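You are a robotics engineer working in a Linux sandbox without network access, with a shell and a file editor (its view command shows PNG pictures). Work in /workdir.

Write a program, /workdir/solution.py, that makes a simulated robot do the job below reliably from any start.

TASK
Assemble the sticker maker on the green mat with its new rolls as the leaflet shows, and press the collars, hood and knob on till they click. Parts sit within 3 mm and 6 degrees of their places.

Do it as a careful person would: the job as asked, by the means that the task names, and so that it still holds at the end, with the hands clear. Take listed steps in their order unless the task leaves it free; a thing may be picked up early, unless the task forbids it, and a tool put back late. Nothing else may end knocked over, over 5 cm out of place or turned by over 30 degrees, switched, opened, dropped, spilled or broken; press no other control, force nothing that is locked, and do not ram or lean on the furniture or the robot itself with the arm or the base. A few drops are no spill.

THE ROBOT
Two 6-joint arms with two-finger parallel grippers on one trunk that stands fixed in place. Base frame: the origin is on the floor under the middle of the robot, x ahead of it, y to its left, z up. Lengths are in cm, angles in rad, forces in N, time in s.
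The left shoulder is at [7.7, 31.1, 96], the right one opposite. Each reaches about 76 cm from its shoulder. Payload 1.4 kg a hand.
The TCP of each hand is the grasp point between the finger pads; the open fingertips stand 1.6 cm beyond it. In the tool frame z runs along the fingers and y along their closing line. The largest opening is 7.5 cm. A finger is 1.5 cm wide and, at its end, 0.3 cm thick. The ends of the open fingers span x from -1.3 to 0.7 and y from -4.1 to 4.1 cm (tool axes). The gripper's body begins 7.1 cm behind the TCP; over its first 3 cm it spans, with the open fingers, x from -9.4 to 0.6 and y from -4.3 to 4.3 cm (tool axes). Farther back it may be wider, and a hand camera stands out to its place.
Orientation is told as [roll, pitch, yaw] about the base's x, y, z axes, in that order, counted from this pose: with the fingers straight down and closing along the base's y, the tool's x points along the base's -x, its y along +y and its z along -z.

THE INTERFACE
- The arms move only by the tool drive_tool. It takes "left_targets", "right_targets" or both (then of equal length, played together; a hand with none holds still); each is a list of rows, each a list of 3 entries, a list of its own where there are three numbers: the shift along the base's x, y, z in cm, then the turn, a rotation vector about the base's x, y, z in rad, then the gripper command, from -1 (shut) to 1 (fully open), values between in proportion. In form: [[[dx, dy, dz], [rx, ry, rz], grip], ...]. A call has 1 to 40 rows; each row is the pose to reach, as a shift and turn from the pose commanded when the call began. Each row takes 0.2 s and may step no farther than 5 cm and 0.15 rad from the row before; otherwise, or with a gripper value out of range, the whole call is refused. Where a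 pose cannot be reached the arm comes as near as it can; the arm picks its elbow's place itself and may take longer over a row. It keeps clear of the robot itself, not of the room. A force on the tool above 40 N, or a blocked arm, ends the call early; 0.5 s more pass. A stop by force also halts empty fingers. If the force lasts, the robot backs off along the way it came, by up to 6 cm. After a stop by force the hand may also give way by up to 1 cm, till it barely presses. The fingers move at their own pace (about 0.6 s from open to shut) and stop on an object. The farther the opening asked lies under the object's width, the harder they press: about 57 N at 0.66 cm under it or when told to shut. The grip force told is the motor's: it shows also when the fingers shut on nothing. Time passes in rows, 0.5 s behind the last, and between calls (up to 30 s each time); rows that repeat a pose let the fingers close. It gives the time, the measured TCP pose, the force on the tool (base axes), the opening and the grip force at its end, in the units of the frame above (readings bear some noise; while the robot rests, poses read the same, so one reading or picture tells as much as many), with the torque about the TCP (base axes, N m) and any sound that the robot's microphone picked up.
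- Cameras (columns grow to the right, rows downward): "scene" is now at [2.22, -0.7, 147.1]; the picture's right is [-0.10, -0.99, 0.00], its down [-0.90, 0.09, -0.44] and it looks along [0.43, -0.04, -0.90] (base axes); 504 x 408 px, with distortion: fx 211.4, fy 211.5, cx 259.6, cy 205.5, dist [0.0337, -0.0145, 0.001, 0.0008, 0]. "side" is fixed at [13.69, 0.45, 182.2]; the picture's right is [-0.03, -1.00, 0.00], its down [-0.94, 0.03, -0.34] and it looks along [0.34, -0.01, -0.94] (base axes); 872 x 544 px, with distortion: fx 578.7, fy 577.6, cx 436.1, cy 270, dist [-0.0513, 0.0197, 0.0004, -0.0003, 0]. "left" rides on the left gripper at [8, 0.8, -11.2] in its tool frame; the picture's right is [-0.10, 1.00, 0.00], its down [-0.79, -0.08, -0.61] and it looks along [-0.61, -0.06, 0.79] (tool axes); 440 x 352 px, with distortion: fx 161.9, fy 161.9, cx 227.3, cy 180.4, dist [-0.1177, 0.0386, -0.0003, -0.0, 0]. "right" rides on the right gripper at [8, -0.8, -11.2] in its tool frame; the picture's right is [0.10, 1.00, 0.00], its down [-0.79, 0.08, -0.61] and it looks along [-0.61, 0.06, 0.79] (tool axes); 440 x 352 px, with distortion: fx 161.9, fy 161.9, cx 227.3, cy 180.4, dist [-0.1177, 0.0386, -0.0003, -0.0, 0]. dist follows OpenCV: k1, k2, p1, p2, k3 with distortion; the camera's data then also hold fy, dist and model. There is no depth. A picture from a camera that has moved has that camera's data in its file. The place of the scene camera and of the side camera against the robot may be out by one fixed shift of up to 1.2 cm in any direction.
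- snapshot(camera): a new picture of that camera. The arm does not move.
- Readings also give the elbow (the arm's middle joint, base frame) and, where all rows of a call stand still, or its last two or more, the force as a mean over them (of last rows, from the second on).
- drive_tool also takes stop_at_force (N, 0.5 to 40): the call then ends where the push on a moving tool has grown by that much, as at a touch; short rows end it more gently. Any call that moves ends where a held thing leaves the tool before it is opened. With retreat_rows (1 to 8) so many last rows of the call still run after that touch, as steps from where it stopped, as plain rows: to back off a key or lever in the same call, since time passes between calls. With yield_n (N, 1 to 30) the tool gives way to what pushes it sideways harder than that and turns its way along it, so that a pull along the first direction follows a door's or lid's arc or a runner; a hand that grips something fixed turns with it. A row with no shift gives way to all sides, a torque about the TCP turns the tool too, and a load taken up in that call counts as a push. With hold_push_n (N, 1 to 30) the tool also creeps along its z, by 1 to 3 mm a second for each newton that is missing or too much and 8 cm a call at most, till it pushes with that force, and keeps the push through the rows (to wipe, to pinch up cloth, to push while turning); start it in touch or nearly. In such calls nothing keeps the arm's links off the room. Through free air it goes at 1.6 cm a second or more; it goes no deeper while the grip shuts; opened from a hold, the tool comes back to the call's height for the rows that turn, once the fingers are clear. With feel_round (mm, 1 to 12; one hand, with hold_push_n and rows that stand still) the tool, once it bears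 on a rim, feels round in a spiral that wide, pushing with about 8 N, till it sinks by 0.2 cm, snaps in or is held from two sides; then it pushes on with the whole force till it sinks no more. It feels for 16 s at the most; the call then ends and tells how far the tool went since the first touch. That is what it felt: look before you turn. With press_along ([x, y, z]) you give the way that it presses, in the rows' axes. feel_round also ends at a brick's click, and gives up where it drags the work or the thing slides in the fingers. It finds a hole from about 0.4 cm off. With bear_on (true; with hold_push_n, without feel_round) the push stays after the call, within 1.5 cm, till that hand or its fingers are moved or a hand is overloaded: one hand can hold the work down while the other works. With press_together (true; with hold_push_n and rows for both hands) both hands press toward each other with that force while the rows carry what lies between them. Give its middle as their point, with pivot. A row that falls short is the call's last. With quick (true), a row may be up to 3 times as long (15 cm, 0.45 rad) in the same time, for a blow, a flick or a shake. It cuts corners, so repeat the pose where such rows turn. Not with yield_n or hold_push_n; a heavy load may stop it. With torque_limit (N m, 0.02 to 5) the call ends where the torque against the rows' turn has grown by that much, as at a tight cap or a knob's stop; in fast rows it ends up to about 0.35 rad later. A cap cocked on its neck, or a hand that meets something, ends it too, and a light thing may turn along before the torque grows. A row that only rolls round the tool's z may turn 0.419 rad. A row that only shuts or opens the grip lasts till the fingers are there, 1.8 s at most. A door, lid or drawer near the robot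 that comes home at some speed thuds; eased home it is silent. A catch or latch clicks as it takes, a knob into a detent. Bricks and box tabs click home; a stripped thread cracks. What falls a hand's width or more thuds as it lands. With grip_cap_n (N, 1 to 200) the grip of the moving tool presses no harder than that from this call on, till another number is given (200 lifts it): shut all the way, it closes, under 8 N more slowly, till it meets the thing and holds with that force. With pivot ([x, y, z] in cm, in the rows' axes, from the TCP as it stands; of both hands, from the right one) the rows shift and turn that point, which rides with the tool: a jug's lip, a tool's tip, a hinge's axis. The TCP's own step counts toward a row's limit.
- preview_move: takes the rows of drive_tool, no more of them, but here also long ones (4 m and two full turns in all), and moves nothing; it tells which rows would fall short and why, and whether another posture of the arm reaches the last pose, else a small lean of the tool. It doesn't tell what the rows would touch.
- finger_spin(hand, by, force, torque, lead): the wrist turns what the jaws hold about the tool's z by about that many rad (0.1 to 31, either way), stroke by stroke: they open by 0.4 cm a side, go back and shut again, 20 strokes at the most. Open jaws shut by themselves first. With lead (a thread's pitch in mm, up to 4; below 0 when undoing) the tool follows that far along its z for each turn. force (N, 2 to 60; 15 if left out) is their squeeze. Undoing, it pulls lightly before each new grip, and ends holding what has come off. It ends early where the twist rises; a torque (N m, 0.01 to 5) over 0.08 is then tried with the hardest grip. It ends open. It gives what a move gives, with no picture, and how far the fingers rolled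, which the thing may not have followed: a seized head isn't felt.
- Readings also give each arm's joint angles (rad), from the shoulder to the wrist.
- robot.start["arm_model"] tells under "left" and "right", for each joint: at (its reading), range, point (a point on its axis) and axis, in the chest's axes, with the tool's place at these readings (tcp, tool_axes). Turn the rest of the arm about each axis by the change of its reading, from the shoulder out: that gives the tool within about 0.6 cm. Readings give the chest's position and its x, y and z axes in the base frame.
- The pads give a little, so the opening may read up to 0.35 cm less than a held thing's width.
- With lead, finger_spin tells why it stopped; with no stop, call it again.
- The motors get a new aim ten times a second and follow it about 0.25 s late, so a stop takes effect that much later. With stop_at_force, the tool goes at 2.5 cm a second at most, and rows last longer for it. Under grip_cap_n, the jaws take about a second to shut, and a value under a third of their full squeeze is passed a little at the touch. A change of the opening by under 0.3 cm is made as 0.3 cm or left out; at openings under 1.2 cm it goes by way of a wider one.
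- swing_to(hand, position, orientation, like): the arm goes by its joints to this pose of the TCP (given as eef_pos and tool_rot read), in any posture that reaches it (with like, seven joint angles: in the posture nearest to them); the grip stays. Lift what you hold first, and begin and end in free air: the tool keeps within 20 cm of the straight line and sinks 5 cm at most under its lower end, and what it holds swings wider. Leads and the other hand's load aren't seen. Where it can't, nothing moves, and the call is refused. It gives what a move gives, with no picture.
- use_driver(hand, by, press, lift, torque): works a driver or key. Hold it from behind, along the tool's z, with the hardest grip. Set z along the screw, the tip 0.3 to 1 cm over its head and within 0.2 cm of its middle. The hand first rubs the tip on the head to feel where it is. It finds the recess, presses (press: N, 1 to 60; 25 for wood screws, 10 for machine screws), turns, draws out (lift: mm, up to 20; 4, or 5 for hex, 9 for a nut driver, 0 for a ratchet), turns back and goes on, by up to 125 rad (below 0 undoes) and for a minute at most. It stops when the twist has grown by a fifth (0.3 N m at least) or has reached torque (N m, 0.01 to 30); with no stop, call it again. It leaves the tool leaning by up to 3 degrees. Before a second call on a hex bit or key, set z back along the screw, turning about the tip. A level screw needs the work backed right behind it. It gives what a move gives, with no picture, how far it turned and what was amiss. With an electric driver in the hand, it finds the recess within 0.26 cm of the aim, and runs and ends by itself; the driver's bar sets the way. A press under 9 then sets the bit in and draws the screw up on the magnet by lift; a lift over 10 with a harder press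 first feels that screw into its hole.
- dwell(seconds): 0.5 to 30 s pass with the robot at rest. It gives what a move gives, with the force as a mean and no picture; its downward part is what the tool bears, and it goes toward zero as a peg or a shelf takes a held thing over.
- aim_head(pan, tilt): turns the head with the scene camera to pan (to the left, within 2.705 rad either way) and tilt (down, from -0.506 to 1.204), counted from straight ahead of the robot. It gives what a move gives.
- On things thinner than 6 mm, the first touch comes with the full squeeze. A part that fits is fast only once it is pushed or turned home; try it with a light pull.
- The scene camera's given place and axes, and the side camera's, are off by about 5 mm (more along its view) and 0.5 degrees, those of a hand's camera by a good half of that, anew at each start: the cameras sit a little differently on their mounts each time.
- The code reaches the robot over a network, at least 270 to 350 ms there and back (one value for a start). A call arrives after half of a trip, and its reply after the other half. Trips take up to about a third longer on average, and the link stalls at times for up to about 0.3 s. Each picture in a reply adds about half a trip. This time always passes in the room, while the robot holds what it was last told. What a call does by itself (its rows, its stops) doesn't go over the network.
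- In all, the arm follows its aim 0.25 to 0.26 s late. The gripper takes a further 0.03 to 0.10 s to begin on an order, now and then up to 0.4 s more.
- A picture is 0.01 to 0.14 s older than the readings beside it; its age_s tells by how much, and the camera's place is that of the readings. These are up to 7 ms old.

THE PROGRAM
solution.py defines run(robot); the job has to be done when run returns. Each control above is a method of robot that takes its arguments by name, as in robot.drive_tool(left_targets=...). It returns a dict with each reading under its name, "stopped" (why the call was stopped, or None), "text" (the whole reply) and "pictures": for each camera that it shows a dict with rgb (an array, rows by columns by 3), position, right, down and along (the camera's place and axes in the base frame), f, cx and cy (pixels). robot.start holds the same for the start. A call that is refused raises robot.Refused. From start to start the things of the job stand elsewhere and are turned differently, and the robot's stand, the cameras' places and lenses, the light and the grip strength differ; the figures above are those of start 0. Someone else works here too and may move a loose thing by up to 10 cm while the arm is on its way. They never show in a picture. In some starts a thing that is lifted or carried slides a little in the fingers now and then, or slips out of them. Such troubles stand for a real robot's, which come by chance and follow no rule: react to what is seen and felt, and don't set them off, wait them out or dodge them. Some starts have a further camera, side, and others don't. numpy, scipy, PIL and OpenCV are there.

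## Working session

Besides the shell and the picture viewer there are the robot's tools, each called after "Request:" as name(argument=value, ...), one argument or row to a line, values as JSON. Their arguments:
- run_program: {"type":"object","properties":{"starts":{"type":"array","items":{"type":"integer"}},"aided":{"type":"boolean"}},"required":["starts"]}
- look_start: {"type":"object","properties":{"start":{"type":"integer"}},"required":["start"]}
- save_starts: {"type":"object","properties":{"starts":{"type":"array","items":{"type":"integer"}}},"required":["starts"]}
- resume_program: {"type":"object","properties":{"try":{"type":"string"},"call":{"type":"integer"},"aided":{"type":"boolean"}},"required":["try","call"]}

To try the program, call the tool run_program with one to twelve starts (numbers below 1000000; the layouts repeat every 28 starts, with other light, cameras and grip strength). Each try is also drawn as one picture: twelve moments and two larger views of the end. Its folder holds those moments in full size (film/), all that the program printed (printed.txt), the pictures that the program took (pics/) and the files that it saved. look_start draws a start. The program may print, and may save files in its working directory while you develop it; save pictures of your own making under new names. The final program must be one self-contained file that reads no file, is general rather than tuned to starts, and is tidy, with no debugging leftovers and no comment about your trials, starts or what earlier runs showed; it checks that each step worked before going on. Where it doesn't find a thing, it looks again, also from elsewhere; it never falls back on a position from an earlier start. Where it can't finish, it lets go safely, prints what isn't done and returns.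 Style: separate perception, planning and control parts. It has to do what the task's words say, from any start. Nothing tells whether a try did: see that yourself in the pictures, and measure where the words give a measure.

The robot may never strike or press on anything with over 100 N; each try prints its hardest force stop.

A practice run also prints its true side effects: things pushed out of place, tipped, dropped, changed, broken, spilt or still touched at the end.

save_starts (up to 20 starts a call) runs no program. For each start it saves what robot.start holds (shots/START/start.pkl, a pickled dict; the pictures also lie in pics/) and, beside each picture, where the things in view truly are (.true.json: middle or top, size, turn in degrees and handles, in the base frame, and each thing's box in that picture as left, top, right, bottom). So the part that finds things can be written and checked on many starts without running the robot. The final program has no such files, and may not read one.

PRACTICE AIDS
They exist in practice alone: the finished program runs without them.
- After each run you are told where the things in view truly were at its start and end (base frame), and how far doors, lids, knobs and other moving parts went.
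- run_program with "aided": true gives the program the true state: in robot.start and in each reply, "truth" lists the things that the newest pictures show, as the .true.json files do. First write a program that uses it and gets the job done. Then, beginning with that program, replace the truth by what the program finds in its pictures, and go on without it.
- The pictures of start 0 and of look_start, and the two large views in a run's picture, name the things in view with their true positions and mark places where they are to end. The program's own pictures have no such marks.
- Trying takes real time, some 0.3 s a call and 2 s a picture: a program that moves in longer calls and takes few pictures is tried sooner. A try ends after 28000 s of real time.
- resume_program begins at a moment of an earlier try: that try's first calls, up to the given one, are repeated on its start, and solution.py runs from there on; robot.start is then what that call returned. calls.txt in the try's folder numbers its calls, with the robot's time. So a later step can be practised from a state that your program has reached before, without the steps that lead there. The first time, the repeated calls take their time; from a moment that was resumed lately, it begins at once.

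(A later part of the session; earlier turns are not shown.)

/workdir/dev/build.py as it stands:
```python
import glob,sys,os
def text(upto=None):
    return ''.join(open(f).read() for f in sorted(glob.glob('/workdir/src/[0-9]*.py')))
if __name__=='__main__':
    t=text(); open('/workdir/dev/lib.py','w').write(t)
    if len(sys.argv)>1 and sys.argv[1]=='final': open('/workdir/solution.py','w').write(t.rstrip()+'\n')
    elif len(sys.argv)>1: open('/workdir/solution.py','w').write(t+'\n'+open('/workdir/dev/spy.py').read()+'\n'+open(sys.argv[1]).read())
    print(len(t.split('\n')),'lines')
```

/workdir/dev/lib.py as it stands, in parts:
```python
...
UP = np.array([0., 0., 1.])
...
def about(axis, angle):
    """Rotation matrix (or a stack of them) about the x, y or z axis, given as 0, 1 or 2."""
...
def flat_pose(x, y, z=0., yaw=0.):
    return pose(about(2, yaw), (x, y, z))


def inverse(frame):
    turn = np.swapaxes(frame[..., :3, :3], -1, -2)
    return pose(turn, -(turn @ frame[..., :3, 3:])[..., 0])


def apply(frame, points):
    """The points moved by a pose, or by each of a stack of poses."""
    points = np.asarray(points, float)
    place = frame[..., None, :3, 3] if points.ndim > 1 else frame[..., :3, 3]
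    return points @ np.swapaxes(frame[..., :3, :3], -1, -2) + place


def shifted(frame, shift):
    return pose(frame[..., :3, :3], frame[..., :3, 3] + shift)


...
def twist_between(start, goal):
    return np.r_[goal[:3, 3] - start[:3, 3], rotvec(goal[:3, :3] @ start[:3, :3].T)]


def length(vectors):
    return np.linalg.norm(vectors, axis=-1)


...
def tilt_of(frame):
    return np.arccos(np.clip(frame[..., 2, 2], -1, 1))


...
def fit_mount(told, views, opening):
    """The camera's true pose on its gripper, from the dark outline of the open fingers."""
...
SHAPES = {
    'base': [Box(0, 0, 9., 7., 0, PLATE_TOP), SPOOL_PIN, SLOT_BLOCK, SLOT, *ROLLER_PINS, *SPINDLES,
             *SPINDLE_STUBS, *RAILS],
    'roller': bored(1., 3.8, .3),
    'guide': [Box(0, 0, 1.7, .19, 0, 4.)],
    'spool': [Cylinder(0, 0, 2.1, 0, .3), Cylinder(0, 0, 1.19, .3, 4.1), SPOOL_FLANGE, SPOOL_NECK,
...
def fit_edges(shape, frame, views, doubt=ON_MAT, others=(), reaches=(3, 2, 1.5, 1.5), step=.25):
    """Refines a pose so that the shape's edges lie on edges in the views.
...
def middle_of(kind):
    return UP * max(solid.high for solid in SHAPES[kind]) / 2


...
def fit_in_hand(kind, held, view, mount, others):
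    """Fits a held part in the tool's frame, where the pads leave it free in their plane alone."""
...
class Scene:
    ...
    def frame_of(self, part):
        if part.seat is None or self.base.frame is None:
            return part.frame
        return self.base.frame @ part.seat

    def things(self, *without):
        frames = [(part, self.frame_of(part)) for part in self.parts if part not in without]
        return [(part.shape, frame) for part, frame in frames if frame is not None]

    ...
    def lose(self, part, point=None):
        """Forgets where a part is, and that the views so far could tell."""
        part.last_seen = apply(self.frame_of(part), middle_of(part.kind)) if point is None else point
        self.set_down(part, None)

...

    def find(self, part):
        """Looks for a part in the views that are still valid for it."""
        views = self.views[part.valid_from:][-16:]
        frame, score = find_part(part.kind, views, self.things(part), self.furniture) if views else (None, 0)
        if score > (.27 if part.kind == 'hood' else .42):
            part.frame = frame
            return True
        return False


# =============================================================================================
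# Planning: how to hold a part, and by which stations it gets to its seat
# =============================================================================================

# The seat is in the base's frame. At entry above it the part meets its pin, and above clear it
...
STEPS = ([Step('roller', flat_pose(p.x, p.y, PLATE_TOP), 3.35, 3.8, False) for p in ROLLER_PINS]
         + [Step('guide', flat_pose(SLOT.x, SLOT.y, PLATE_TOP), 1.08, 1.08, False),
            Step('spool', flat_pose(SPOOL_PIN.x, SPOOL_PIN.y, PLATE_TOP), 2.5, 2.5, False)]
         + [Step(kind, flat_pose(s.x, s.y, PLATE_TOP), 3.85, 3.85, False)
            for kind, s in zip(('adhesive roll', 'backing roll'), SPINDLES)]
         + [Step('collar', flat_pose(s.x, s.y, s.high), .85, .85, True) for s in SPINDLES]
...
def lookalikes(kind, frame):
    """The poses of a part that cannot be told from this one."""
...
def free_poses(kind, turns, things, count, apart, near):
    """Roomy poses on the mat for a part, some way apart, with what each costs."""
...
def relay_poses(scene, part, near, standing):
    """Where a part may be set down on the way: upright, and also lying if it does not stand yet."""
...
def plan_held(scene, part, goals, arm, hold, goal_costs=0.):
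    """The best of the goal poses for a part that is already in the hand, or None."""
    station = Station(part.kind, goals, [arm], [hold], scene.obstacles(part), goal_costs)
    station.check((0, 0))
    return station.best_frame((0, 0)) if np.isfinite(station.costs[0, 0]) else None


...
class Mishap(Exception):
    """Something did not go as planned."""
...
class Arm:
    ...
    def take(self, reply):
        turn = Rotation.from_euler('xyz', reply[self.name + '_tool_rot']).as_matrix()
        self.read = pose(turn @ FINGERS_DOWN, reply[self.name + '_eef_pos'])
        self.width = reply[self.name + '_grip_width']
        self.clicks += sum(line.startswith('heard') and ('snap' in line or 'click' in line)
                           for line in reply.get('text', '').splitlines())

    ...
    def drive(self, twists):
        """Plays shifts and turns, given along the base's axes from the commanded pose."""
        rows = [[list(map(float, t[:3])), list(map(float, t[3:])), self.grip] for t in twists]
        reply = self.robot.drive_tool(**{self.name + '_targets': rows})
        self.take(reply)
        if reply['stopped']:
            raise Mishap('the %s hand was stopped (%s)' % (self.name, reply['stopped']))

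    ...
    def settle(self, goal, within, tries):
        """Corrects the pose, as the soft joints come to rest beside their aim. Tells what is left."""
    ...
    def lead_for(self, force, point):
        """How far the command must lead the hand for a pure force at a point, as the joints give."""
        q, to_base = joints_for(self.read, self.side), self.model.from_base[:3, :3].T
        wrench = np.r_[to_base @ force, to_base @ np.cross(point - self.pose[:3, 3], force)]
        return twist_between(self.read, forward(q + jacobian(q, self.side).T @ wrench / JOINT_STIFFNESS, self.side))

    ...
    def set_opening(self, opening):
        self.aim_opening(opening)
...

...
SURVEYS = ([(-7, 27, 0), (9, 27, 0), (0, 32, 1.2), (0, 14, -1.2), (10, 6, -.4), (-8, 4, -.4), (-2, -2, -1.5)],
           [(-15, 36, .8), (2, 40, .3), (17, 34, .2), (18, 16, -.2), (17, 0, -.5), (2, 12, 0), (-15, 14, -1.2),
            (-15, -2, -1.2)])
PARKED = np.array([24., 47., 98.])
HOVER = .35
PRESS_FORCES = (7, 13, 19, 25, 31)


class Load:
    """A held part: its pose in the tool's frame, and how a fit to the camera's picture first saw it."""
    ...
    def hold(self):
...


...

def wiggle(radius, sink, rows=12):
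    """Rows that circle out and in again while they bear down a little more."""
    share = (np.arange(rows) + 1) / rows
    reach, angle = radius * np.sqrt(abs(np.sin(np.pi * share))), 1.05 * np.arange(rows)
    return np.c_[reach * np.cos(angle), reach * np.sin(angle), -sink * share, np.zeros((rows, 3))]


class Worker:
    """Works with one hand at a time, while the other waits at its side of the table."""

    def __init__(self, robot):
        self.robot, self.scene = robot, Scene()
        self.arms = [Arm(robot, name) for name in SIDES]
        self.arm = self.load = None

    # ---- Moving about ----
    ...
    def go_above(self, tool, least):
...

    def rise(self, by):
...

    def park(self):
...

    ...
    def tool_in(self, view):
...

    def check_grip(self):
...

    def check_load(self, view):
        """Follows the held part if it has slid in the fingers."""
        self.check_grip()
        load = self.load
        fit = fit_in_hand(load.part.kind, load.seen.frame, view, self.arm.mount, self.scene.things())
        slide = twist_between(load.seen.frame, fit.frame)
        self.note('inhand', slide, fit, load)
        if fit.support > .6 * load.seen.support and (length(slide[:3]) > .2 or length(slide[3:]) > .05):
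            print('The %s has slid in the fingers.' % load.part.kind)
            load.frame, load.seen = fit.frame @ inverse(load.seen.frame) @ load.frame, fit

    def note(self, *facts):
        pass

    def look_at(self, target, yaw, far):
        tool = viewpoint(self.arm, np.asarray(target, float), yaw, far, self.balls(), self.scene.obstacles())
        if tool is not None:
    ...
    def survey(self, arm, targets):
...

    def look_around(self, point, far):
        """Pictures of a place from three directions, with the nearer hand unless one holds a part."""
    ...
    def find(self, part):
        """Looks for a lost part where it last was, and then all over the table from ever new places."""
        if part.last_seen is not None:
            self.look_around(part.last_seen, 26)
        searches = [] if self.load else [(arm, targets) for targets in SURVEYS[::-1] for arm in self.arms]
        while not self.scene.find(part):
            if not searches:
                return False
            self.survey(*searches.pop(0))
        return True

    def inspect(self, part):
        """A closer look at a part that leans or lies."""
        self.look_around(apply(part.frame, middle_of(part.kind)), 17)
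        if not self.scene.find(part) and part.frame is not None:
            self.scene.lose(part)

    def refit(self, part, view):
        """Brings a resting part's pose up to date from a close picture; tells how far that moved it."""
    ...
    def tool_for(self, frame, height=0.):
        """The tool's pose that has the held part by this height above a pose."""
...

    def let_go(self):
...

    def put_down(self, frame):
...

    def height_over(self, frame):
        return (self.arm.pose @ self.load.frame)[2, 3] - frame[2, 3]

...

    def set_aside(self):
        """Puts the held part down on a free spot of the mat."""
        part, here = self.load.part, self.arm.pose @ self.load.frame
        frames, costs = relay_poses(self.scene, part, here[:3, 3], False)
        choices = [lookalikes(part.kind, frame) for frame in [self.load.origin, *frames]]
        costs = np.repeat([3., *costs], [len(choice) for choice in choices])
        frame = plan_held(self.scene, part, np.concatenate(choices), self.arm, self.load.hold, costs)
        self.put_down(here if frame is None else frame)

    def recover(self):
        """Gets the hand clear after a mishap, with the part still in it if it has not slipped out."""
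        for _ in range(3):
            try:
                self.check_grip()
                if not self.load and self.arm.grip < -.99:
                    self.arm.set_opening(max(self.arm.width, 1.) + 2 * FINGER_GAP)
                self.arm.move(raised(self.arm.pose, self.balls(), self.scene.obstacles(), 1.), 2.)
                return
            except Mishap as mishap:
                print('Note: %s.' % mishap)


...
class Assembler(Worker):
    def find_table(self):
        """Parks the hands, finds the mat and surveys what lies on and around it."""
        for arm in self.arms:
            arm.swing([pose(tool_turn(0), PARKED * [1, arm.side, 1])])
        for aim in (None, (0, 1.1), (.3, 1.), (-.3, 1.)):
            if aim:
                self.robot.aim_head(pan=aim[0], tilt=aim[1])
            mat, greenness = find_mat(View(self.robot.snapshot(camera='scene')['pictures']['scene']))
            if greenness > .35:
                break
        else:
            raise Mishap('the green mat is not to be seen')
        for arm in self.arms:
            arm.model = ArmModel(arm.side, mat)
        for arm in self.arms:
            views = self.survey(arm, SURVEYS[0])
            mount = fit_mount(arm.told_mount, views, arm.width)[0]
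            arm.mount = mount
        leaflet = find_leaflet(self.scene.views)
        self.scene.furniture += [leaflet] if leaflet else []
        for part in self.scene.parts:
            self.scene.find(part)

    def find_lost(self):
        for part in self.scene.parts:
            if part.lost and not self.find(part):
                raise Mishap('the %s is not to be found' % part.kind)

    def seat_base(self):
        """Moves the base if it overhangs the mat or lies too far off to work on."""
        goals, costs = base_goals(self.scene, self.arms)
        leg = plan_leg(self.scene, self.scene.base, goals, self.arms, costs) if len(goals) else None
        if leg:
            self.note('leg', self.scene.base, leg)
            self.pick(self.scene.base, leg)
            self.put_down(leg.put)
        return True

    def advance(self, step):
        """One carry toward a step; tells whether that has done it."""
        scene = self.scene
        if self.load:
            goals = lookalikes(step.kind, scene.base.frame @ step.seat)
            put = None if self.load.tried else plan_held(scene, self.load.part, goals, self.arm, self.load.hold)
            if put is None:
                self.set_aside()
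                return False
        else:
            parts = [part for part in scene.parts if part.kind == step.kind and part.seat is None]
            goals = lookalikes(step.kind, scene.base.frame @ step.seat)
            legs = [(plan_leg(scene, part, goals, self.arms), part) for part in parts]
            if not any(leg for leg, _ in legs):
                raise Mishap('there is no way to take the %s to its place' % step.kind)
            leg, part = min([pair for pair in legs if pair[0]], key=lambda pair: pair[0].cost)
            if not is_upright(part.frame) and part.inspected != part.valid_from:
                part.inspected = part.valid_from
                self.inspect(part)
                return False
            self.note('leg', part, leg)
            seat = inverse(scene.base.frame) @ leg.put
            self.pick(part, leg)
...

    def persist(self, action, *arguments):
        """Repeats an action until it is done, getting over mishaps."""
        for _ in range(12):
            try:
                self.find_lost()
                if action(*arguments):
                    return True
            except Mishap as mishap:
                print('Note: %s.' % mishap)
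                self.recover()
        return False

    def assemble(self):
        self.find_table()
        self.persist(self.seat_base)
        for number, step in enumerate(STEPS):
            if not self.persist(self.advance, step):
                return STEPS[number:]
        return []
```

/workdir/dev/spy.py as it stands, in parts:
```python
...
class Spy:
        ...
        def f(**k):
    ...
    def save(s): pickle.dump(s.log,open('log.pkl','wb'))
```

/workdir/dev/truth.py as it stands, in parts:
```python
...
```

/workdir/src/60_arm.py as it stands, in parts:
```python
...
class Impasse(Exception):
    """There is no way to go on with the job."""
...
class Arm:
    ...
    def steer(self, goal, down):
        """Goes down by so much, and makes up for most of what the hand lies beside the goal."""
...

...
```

```bash
cd /workdir; python - <<'EOF'
import re
p='src/70_skills.py'; t=open(p).read()
def rep(a,b,new):
    global t
    i=t.index(a); j=t.index(b,i); t=t[:i]+new+t[j:]
t=t.replace("""HOVER = .35
PRESS_FORCES = (7, 13, 19, 25, 31)
""","""PRESS_FORCES = (7, 13, 19, 25, 31)
# Where a part is aimed in turn, from where its pin is seen, until it goes on.
PECKS = [(0, 0)] * 3 + [(.02 * k ** .7 * np.cos(2.4 * k), .02 * k ** .7 * np.sin(2.4 * k)) for k in range(2, 17)]
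""")
rep("def wiggle(","class Worker:","")
rep("    def check_load(","    def note(",'''    def check_load(self, view):
        """Follows the held part if it has slid in the fingers."""
        self.check_grip()
        load = self.load
        still, moved = (fit_in_hand(load.part.kind, load.seen.frame, view, self.arm.mount, self.scene.things(), slack)
                        for slack in (.1, 1.))
        slide = twist_between(load.seen.frame, moved.frame)
        size = max(length(slide[:3]), 3 * length(slide[3:]))
        self.note('inhand', slide, still, moved, load, view)
        if moved.support > still.support + .1 and size > .1:
            print('The %s has slid in the fingers.' % load.part.kind)
            load.frame, load.seen = moved.frame @ inverse(load.seen.frame) @ load.frame, moved
            if size > .5:
                raise Mishap('the hold on the %s has to be planned anew' % load.part.kind)

''')
rep("    def find(self, part):","    def inspect(",'''    def find(self, part):
        """Looks for a lost part where it last was, and then all over the table from ever new places."""
        part.searches += 1
        if part.last_seen is not None:
            self.look_around(part.last_seen, 26)
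        searches = [] if self.load else [(arm, targets) for targets in SURVEYS[::-1] for arm in self.arms]
        while not self.scene.find(part):
            if not searches:
                return False
            self.survey(*searches.pop(0))
        part.searches = 0
        return True

''')
rep("    def height_over(","    def set_aside(",'''    def offset_from(self, frame):
        """How far the held part lies beside a pose, and how high above it."""
        offset = (self.arm.pose @ self.load.frame)[:3, 3] - frame[:3, 3]
        return length(offset[:2]), offset[2]

    def sink_to(self, frame, height):
        self.arm.steer(self.tool_for(frame), max(self.offset_from(frame)[1] - height, 0))

    def press(self, forces, clicks=np.inf):
        """Pushes straight down ever harder, until there are more clicks than these, and eases off."""
        arm, lead = self.arm, np.zeros(6)
        point = (arm.pose @ self.load.frame)[:3, 3]
        for goal in [arm.lead_for(-force * UP, point) for force in forces]:
            arm.drive(np.outer([.33, .66, 1, 1], goal - lead))
            lead = goal
            self.note('press', arm.clicks)
            if arm.clicks > clicks:
                break
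        arm.drive(np.outer([.33, .66, 1, 1], -lead))

    def thread(self, step, seat):
        """Gets the held part's bore over its pin in short pecks; the seat is given in the base's frame."""
        arm, base = self.arm, self.scene.base
        for number, aside in enumerate(PECKS):
            if arm.settle(self.tool_for(base.frame @ seat, step.clear + 1.1), .15, 3) > .7:
                raise Mishap('the hand does not get to the place of the %s' % step.kind)
            if number % 3 == 0:
                self.refit(base, self.look())
            aim = shifted(base.frame @ seat, np.r_[aside, 0])
            for height in (step.clear + .65, step.clear + .25):
                self.sink_to(aim, height)
            self.note('hover', twist_between(base.frame @ seat, arm.pose @ self.load.frame))
            self.sink_to(aim, step.entry - .45)
            self.note('touch', twist_between(base.frame @ seat, arm.pose @ self.load.frame))
            beside, height = self.offset_from(aim)
            if height > step.entry - .25 and beside < .2:
                self.press([3])
                self.note('pushed', twist_between(base.frame @ seat, arm.pose @ self.load.frame))
                beside, height = self.offset_from(aim)
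            self.check_grip()
            if height < step.entry - .25 and beside < .3:
                return
            self.rise(1.2 + step.clear - step.entry)
        raise Mishap('the %s does not go onto its place' % step.kind)

    def push_home(self, step, seat, attempt):
        """Takes a threaded part down to its seat; one that clicks is pressed until it does."""
        clicks = self.arm.clicks
        for height in np.linspace(self.offset_from(seat)[1], 0, int(step.entry / 1.3) + 2)[1:]:
            self.sink_to(seat, height)
        self.note('lowered', twist_between(seat, self.arm.pose @ self.load.frame))
        if step.clicks:
            self.press(PRESS_FORCES, clicks)
        elif self.offset_from(seat)[1] > .15:
            self.press([3 + 4 * attempt])
        self.note('pressed', twist_between(seat, self.arm.pose @ self.load.frame))

    def fit(self, step, seat):
        """Puts the held part on its seat, presses it home, lets go and sees that it sits."""
        arm, base, load = self.arm, self.scene.base, self.load
        self.go_above(self.tool_for(base.frame @ seat), step.clear + 1.5)
        clicks = arm.clicks
        if self.refit(base, self.look()) > 1:
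            raise Mishap('the base has shifted')
        load.tried = True
        self.thread(step, seat)
        for attempt in range(3):
            self.push_home(step, base.frame @ seat, attempt)
            if step.clicks and arm.clicks == clicks:
                self.look()
                continue
            load.part.seat, load.part.held = step.seat, False
            self.let_go()
            gap = self.gap_under(load.part, self.look())
            if gap < .25:
                return
            arm.settle(shifted(base.frame @ seat, gap * UP) @ inverse(load.frame), .12, 4)
            arm.set_opening(0)
            self.load, load.part.seat, load.part.held = load, None, True
            self.check_grip()
        raise Mishap('the %s does not go home' % step.kind)

    def gap_under(self, part, view):
        """How high a part is seen to stand above its seat."""
        seat = self.scene.frame_of(part)
        others = [thing for thing in self.scene.things(part) if thing[0] is not SHAPES['hood']]
        fits = [fit_edges(part.shape, shifted(seat, gap * UP), [view], [.07, .07, .3, .02, .02, .02], others, (4, 3, 2, 1.5, 1.5))
                for gap in (0, .6, 1.2, 1.8, 2.4, 3.)]
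        fit = max(fits, key=lambda fit: fit.support + .1 * (fit is fits[0]))
        self.note('seated', part, twist_between(seat, fit.frame), fit, view, [round(f.support, 2) for f in fits])
        if fit.support < .25:
            self.scene.lose(part)
            raise Mishap('the %s does not sit in its place' % part.kind)
        return fit.frame[2, 3] - seat[2, 3]

''')
rep("    def set_aside(","    def recover(",'''    def set_aside(self):
        """Puts the held part down on a free spot of the mat, at worst just as it hangs in the fingers."""
        part, here = self.load.part, self.arm.pose @ self.load.frame
        frames, costs = relay_poses(self.scene, part, here[:3, 3], False)
        choices = [lookalikes(part.kind, frame) for frame in [self.load.origin, *frames]]
        costs = np.repeat([3., *costs], [len(choice) for choice in choices])
        frame = plan_held(self.scene, part, np.concatenate(choices), self.arm, self.load.hold, costs)
        if frame is None:
            turns = about(2, np.radians([0, -30, 30])) @ here[:3, :3]
            frames, costs = free_poses(part.kind, turns, self.scene.things() + self.scene.furniture, 20, 4., here[:3, 3])
            frame = plan_held(self.scene, part, frames, self.arm, self.load.hold, costs) if len(frames) else None
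        self.put_down(self.load.origin if frame is None else frame)

''')
rep("    def find_lost(","    def seat_base(",'''    def find_lost(self, needed):
        """Looks for the lost parts. The job can go on without those that it does not need yet."""
        for part in self.scene.parts:
            if part.lost and not part.searches:
                self.find(part)
        for kind in ('base', needed):
            parts = [part for part in self.scene.parts if part.kind == kind and part.seat is None]
            while all(part.lost for part in parts) and not self.find(parts[0]):
                if self.load:
                    self.set_aside()
                elif parts[0].searches > 2:
                    raise Impasse('the %s is not to be found' % kind)

''')
t=t.replace('''        """Moves the base if it overhangs the mat or lies too far off to work on."""
''','''        """Moves the base if it overhangs the mat or lies too far off to work on."""
        self.find_lost('base')
        if self.load:
            self.set_aside()
            return False
''')
t=t.replace('''        scene = self.scene
        if self.load:
            goals =''','''        scene = self.scene
        self.find_lost(step.kind)
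        if self.load:
            goals =''')
t=t.replace("if part.kind == step.kind and part.seat is None]\n            goals","if part.kind == step.kind and part.frame is not None]\n            goals")
t=t.replace("raise Mishap('there is no way to take","raise Impasse('there is no way to take")
t=t.replace("raise Mishap('the green mat is not to be seen')","raise Impasse('the green mat is not to be seen')")
i=t.index("    def persist(")
t=t[:i]+'''    def persist(self, action, *arguments):
        """Repeats an action until it is done, getting over mishaps."""
        for _ in range(14):
            try:
                if action(*arguments):
                    return
            except Mishap as mishap:
                print('Note: %s.' % mishap)
                self.recover()
        raise Impasse('too much went amiss')

    def assemble(self):
        self.persist(self.find_table)
        self.persist(self.seat_base)
        for step in STEPS:
            self.persist(self.advance, step)

    def withdraw(self):
        """Sets down what the hand may still hold, and takes the hand clear."""
        if self.load:
            self.set_aside()
        self.park()
        return True

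    def undone(self):
        seats = [part.seat for part in self.scene.parts]
        return [step.kind for step in STEPS if not any(seat is step.seat for seat in seats)]


def run(robot):
    assembler = Assembler(robot)
    for stage in (assembler.assemble, lambda: assembler.persist(assembler.withdraw)):
        try:
            stage()
        except Impasse as impasse:
            print('Cannot go on: %s.' % impasse)
    undone = assembler.undone()
    print('Not fitted: %s.' % ', '.join(undone) if undone else 'The sticker maker is assembled.')
'''
t=t.replace('''            self.scene.find(part)

    def find_lost''','''            self.scene.find(part)
        return True

    def find_lost''')
t=t.replace('''            mount = fit_mount(arm.told_mount, views, arm.width)[0]
            arm.mount = mount
''','''            arm.mount = fit_mount(arm.told_mount, views, arm.width)[0]
''')
open(p,'w').write(t)
EOF
cat > dev/r_full.py <<'EOF'
import time as _time, traceback, io, builtins
KIND={'sticker maker base':'base','adhesive roll':'adhesive roll','pinch roller':'roller','backing paper roll':'backing roll','take-up spool':'spool','exit guide':'guide','retaining collar':'collar','clear hood':'hood','winding knob':'knob'}
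LOG=open('log.txt','w',buffering=1); _print=builtins.print; SPY=[None]; MAT=[None]
def log(*a): _print('%4d'%(len(SPY[0].log)-1),*a,file=LOG)
def print(*a): log('!!',*a); _print(len(SPY[0].log)-1,*a)
def mm(t): return '[%s | %s]'%(' '.join('%.1f'%x for x in t[:3]*10),' '.join('%.1f'%x for x in np.degrees(t[3:])))
def desc(T): return 'y%.0f p%.0f'%(np.degrees(np.arctan2(-T[0,1],T[1,1])),np.degrees(np.arcsin(-T[2,0])))
def terr(kind,frame):
    T=SPY[0].log[-1][2].get('truth') or []
    for n,k,r in SPY[0].log:
        if MAT[0] is not None: break
        for t in r.get('truth') or []:
            if 'board' in t['name']: MAT[0]=flat_pose(*t['centre'],np.radians(t['yaw']+90))
    if MAT[0] is None: return ''
    c=apply(frame,middle_of(kind)); o=[(apply(inverse(MAT[0]),t['centre'])-c,t['tilt']) for t in T if KIND.get(t['name'])==kind]
    if not o: return 'T?'
    d,tl=min(o,key=lambda x:length(x[0])); return 'T(%s t%.0f/%.0f)'%(' '.join('%.1f'%x for x in d*10),tl,np.degrees(tilt_of(frame)))
class Stop(BaseException): pass
class Dev(Assembler):
    def note(s,tag,*f):
        if tag=='inhand': log('   inhand',mm(f[0]),'%.2f>%.2f/%.2f'%(f[1].support,f[2].support,f[3].seen.support),'n%d'%f[2].count,'w%.2f'%s.arm.width,terr(f[3].part.kind,s.tool_in(f[4])@f[3].frame),'' if f[4].on_grid else 'OFFGRID')
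        elif tag in('refit','seated'): log('  ',tag,f[0].kind,mm(f[1]),'%.2f n%d'%(f[2].support,f[2].count),terr(f[0].kind,f[2].frame) if f[0].kind!='base' else '','' if f[3].on_grid else 'OFFGRID',*[[float(x) for x in y] for y in f[4:]])
        elif tag=='leg': l=f[1]; log('LEG',f[0].kind,l.arm.name,'c%.1f w%.1f'%(l.cost,l.hold.width),'take',desc(l.take@l.hold.frame),l.take[:2,3],'t%.0f'%np.degrees(tilt_of(l.take)),'put',desc(l.put@l.hold.frame),l.put[:2,3],'t%.0f'%np.degrees(tilt_of(l.put)),'' if l.last else 'relay')
        elif tag=='press': r=SPY[0].log[-1][2]; log('   press',f[0],r[s.arm.name+'_wrist_force'])
        else: log('  ',tag,*[mm(x) if np.shape(x)==(6,) else x for x in f])
    def look(s):
        if len(SPY[0].log)>900: raise Stop()
        n=len(SPY[0].log); ld=s.load and (s.load.part.kind,s.load.frame,s.load.seen.frame); keep=s.arm.look
        got=[]; s.arm.look=lambda:(got.append(keep()),got[-1])[1]
        try: return Assembler.look(s)
        finally:
            del s.arm.look
            if got: v=got[0]; VIEWS.append(dict(v.__dict__,rgb=None,labels=None,blocked=np.packbits(v.blocked),call=n,arm=s.arm.name,mount=s.arm.mount,load=ld,things=[(p.kind,s.scene.frame_of(p)) for p in s.scene.parts]))
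VIEWS=[]; _run=run; ME=[]
def run(robot):
    global Assembler
    SPY[0]=robot=Spy(robot); t0=_time.process_time(); a=Dev(robot)
    try:
        for stage in (a.assemble, lambda: a.persist(a.withdraw)):
            try: stage()
            except Impasse as e: print('Cannot go on:',e)
        print('LEFT',a.undone())
    except (Exception,Stop): print(traceback.format_exc()[-900:])
    finally:
        log('cpu %.0f'%(_time.process_time()-t0))
        for i,(n,k,r) in enumerate(robot.log):
            if n=='drive_tool' and 'reach' in r['text']: log('short',i,[l[:100] for l in r['text'].split('\n') if 'reach' in l])
        robot.save(); pickle.dump((inverse(a.arms[0].model.from_base),VIEWS),open('views.pkl','wb'))
EOF
cd dev; python build.py r_full.py; python -m pyflakes lib.py 2>&1 | head; time python t17.py
```

```text
1976 lines
python3.13: No module named pyflakes
{'roller': 120, 'guide': 80, 'spool': 45, 'adhesive roll': 40, 'backing roll': 40, 'collar': 40, 'hood': 36, 'knob': 80, 'base': 361}
0: rol 7 rol 14 [guide FAIL] spo 8 adh 5 bac 5 col 6 col 10 hoo 7 kno 8  6s
1: rol 5 rol 5 gui 5 spo 5 adh 4 bac 9 col 4 col 4 hoo 5 kno 9  8s
2: rol 5 rol 5 gui 5 spo 5 adh 9 bac 4 col 5 col 5 hoo 4 kno 4  3s
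3: rol 5 rol 6 gui 5 spo 5 adh 6 bac 6 col 6 col 13 hoo 7 kno 5  5s
4: rol 6 rol 12 gui 5 [spool FAIL] adh 12 bac 5 col 6 col 5 hoo 5 kno 5  6s
5: rol 12 rol 12 gui 6 spo 5 adh 4 bac 5 col 5 col 5 hoo 9 kno 5  10s
6: rol 5 rol 6 gui 5 spo 5 adh 12 bac 6 col 6 col 6 hoo 7 kno 5  1s
7: rol 5 rol 6 gui 5 spo 4 adh 5 bac 4 col 5 col 5 hoo 5 kno 5  1s
8: rol 5 rol 5 gui 5 spo 5 adh 5 bac 5 col 6 col 5 hoo 6 kno 5  1s
9: rol 6 rol 6 gui 6 spo 6 adh 5 bac 5 col 6 col 5 hoo 7 [knob FAIL]  2s
10: rol 6 rol 7 gui 6 spo 5 adh 7 bac 10 col 5 col 9 hoo 5 kno 5  2s
11: rol 5 rol 5 gui 5 spo 4 adh 4 bac 4 col 4 col 4 hoo 5 kno 5  3s
12: rol 5 rol 5 gui 5 spo 5 adh 4 bac 4 col 5 col 4 hoo 4 kno 9  10s
13: rol 5 rol 6 gui 6 spo 5 adh 9 bac 5 col 6 col 6 hoo 5 kno 10  9s
14: rol 4 rol 6 gui 5 spo 4 adh 5 bac 5 col 5 col 5 hoo 4 kno 5  2s
15: rol 5 rol 18 gui 5 spo 5 adh 10 bac 11 col 5 col 9 hoo 5 kno 5  25s
16: rol 6 rol 7 gui 5 spo 4 adh 5 bac 11 col 5 col 5 hoo 4 kno 5  1s
17: rol 5 rol 12 gui 5 spo 16 adh 4 bac 5 col 5 col 11 hoo 7 kno 4  11s
18: rol 5 rol 6 gui 5 spo 14 adh 5 bac 4 col 5 [collar FAIL] hoo 7 kno 10  6s
19: rol 7 rol 8 [guide FAIL] spo 6 adh 11 bac 7 col 6 col 7 hoo 6 kno 6  2s
20: rol 5 rol 6 gui 5 spo 4 adh 4 bac 5 col 5 col 10 hoo 5 kno 5  18s
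21: rol 6 rol 6 gui 6 spo 6 adh 5 bac 5 col 5 col 5 hoo 6 kno 6  2s
22: rol 5 rol 5 gui 5 spo 6 adh 6 bac 6 col 5 col 5 hoo 5 kno 5  3s
23: rol 5 rol 6 gui 5 spo 6 adh 5 bac 5 col 5 col 10 hoo 5 kno 5  12s
24: rol 5 rol 5 gui 5 spo 5 adh 4 bac 8 col 5 col 5 hoo 5 kno 5  3s
25: rol 7 rol 17 gui 8 spo 6 adh 7 bac 7 col 6 col 7 hoo 12 kno 6  7s
26: rol 5 rol 12 gui 5 spo 4 adh 5 bac 10 col 5 col 5 hoo 5 kno 5  7s
27: rol 5 rol 6 gui 8 spo 5 adh 9 bac 4 col 5 col 5 hoo 6 kno 10  6s
real	1m29.896s
user	2m55.183s
sys	0m1.250s
```

Request:
run_program(
  starts=[7,8,11,14],
  aided=true,
)

```text
start 7: the program ran to its end; ended at 234 s after 141 calls; force stops 0; side effects: none; picture: runs/021_start7/film.png
truly, at the start (base frame, cm): sticker maker base middle [48.3, -1.5, 77.8], turned -89.0 degrees; adhesive roll middle [28.8, 22.8, 76.8], turned -123.0 degrees; pinch roller middle [36.0, 25.1, 76.8], turned -92.0 degrees; backing paper roll middle [55.1, 24.6, 76.8], turned -88.0 degrees; pinch roller middle [59.0, 6.6, 76.8], turned 175.0 degrees; take-up spool middle [29.4, 11.5, 78.2], turned 166.0 degrees; exit guide middle [34.5, -7.8, 76.9], turned -89.0 degrees; retaining collar middle [29.9, 5.9, 75.4], turned -78.0 degrees; retaining collar middle [58.1, 19.2, 75.4], turned 43.0 degrees; clear hood middle [52.2, -25.0, 78.5], turned 95.0 degrees; winding knob middle [33.9, -24.2, 75.8], turned -174.0 degrees; green project board middle [44.9, -1.6, 74.9], turned -89.0 degrees
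truly, at the end (base frame, cm): sticker maker base middle [48.3, -1.5, 77.8], turned -89.0 degrees; adhesive roll middle [28.8, 22.8, 76.8], turned -123.0 degrees; pinch roller middle [49.4, -2.7, 77.8], turned -127.0 degrees; backing paper roll middle [55.1, 24.6, 76.8], turned -88.0 degrees; pinch roller middle [47.4, -2.7, 77.8], turned -156.0 degrees; take-up spool middle [29.4, 11.5, 78.2], turned 166.0 degrees; exit guide middle [44.7, -7.1, 76.7], turned -89.0 degrees; retaining collar middle [29.9, 5.9, 75.4], turned -78.0 degrees; retaining collar middle [58.1, 19.2, 75.4], turned 43.0 degrees; clear hood middle [52.2, -25.0, 78.5], turned 95.0 degrees; winding knob middle [33.9, -24.2, 75.8], turned -174.0 degrees
120 The guide has slid in the fingers.
132 Note: the guide slipped out of the fingers.
140 Cannot go on: there is no way to take the guide to its place
141 LEFT ['guide', 'spool', 'adhesive roll', 'backing roll', 'collar', 'collar', 'hood', 'knob']

start 8: the program ran to its end; ended at 228 s after 147 calls; force stops 0; side effects: none; picture: runs/021_start8/film.png
truly, at the start (base frame, cm): sticker maker base middle [55.1, 4.3, 77.8], turned -121.0 degrees; adhesive roll middle [56.9, 27.8, 76.8], turned -91.0 degrees; pinch roller middle [38.3, 22.9, 76.8], turned 126.0 degrees; backing paper roll middle [32.1, 9.5, 76.8], turned -2.0 degrees; pinch roller middle [38.6, 29.0, 76.8], turned 43.0 degrees; take-up spool middle [33.7, -21.7, 78.2], turned -79.0 degrees; exit guide middle [34.3, -2.8, 76.9], turned -91.0 degrees; retaining collar middle [37.2, 16.0, 75.4], turned 40.0 degrees; retaining collar middle [34.2, 24.8, 75.4], turned 170.0 degrees; clear hood middle [50.5, -19.3, 78.5], turned -91.0 degrees; winding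 knob middle [34.4, -11.5, 75.8], turned -148.0 degrees; green project board middle [44.9, 3.0, 74.9], turned -91.0 degrees
truly, at the end (base frame, cm): sticker maker base middle [49.0, 6.8, 77.8], turned -121.0 degrees; adhesive roll middle [56.9, 27.8, 76.8], turned -91.0 degrees; pinch roller middle [49.3, 5.2, 77.8], turned 107.0 degrees; backing paper roll middle [32.1, 9.5, 76.8], turned -2.0 degrees; pinch roller middle [47.6, 6.4, 77.8], turned 18.0 degrees; take-up spool middle [33.7, -21.7, 78.2], turned -79.0 degrees; exit guide middle [36.4, -3.0, 75.7], turned -91.0 degrees; retaining collar middle [37.2, 16.0, 75.4], turned 40.0 degrees; retaining collar middle [34.2, 24.8, 75.4], turned 170.0 degrees; clear hood middle [50.5, -19.3, 78.5], turned -91.0 degrees; winding knob middle [34.4, -11.5, 75.8], turned -148.0 degrees
125 The guide has slid in the fingers.
125 Note: the hold on the guide has to be planned anew.
128 The guide has slid in the fingers.
139 Note: the guide is not where it was.
146 Cannot go on: there is no way to take the guide to its place
147 LEFT ['guide', 'spool', 'adhesive roll', 'backing roll', 'collar', 'collar', 'hood', 'knob']

start 11: the program ran to its end; ended at 761 s after 501 calls; force stops 0; side effects: none; picture: runs/021_start11/film.png
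truly, at the start (base frame, cm): sticker maker base middle [43.7, 4.6, 77.8], turned -90.0 degrees; adhesive roll middle [55.9, 31.1, 76.8], turned -30.0 degrees; pinch roller middle [35.0, 36.5, 76.8], turned 179.0 degrees; backing paper roll middle [24.7, 33.4, 76.8], turned 93.0 degrees; pinch roller middle [42.8, 29.6, 76.8], turned 131.0 degrees; take-up spool middle [25.6, -8.1, 78.2], turned -14.0 degrees; exit guide middle [29.8, -1.5, 76.9], turned -90.0 degrees; retaining collar middle [32.3, 24.7, 75.4], turned 76.0 degrees; retaining collar middle [34.2, 18.4, 75.4], turned 119.0 degrees; clear hood middle [46.4, -17.5, 78.5], turned -90.0 degrees; winding knob middle [33.0, -7.4, 75.8], turned 52.0 degrees; green project board middle [40.2, 4.6, 74.9], turned -90.0 degrees
truly, at the end (base frame, cm): sticker maker base middle [43.7, 4.6, 77.8], turned -90.0 degrees; adhesive roll middle [47.0, 9.7, 77.8], turned -76.0 degrees; pinch roller middle [42.7, 3.4, 77.8], turned 163.0 degrees; backing paper roll middle [40.4, 9.6, 77.8], turned 88.0 degrees; pinch roller middle [44.8, 3.4, 77.8], turned 100.0 degrees; take-up spool middle [47.2, -0.9, 79.2], turned 8.0 degrees; exit guide middle [42.2, -1.0, 77.9], turned -90.0 degrees; retaining collar middle [40.4, 9.6, 80.3], turned 22.0 degrees; retaining collar middle [47.0, 9.7, 80.3], turned 126.0 degrees; clear hood middle [43.7, 4.6, 79.6], turned -90.0 degrees; winding knob middle [47.2, -0.9, 82.3], turned 46.0 degrees
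98 The guide has slid in the fingers.
102 The guide has slid in the fingers.
261 The collar has slid in the fingers.
261 Note: the hold on the collar has to be planned anew.
312 The collar has slid in the fingers.
312 Note: the hold on the collar has to be planned anew.
338 The collar has slid in the fingers.
338 Note: the hold on the collar has to be planned anew.
343 The collar has slid in the fingers.
362 The collar has slid in the fingers.
362 Note: the hold on the collar has to be planned anew.
384 The collar has slid in the fingers.
384 Note: the hold on the collar has to be planned anew.
501 LEFT []

start 14: the program ran to its end; ended at 232 s after 143 calls; force stops 0; side effects: none; picture: runs/021_start14/film.png
truly, at the start (base frame, cm): sticker maker base middle [47.3, -14.0, 77.8], turned -89.0 degrees; adhesive roll middle [45.2, 15.1, 76.8], turned -11.0 degrees; pinch roller middle [33.4, -12.0, 76.8], turned -2.0 degrees; backing paper roll middle [53.3, 8.9, 76.8], turned 27.0 degrees; pinch roller middle [38.4, 16.2, 76.8], turned -152.0 degrees; take-up spool middle [28.4, -21.8, 78.2], turned 77.0 degrees; exit guide middle [33.4, -20.3, 76.9], turned -89.0 degrees; retaining collar middle [52.2, 17.1, 75.4], turned 77.0 degrees; retaining collar middle [32.1, -15.5, 75.4], turned 2.0 degrees; clear hood middle [53.0, -32.9, 78.5], turned -9.0 degrees; winding knob middle [28.2, -28.6, 75.8], turned 90.0 degrees; green project board middle [43.8, -14.1, 74.9], turned -89.0 degrees
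truly, at the end (base frame, cm): sticker maker base middle [47.3, -14.0, 77.8], turned -89.0 degrees; adhesive roll middle [45.2, 15.1, 76.8], turned -11.0 degrees; pinch roller middle [48.4, -15.2, 77.8], turned -26.0 degrees; backing paper roll middle [53.3, 8.9, 76.8], turned 27.0 degrees; pinch roller middle [46.3, -15.2, 77.8], turned 157.0 degrees; take-up spool middle [28.4, -21.8, 78.2], turned 77.0 degrees; exit guide middle [43.2, -19.8, 76.1], turned -89.0 degrees; retaining collar middle [52.2, 17.1, 75.4], turned 77.0 degrees; retaining collar middle [32.1, -15.5, 75.4], turned 2.0 degrees; clear hood middle [53.0, -32.9, 78.5], turned -9.0 degrees; winding knob middle [28.2, -28.6, 75.8], turned 90.0 degrees
114 The guide has slid in the fingers.
114 Note: the hold on the guide has to be planned anew.
117 The guide has slid in the fingers.
117 Note: the hold on the guide has to be planned anew.
122 The guide has slid in the fingers.
134 Note: the guide slipped out of the fingers.
142 Cannot go on: there is no way to take the guide to its place
143 LEFT ['guide', 'spool', 'adhesive roll', 'backing roll', 'collar', 'collar', 'hood', 'knob']
```

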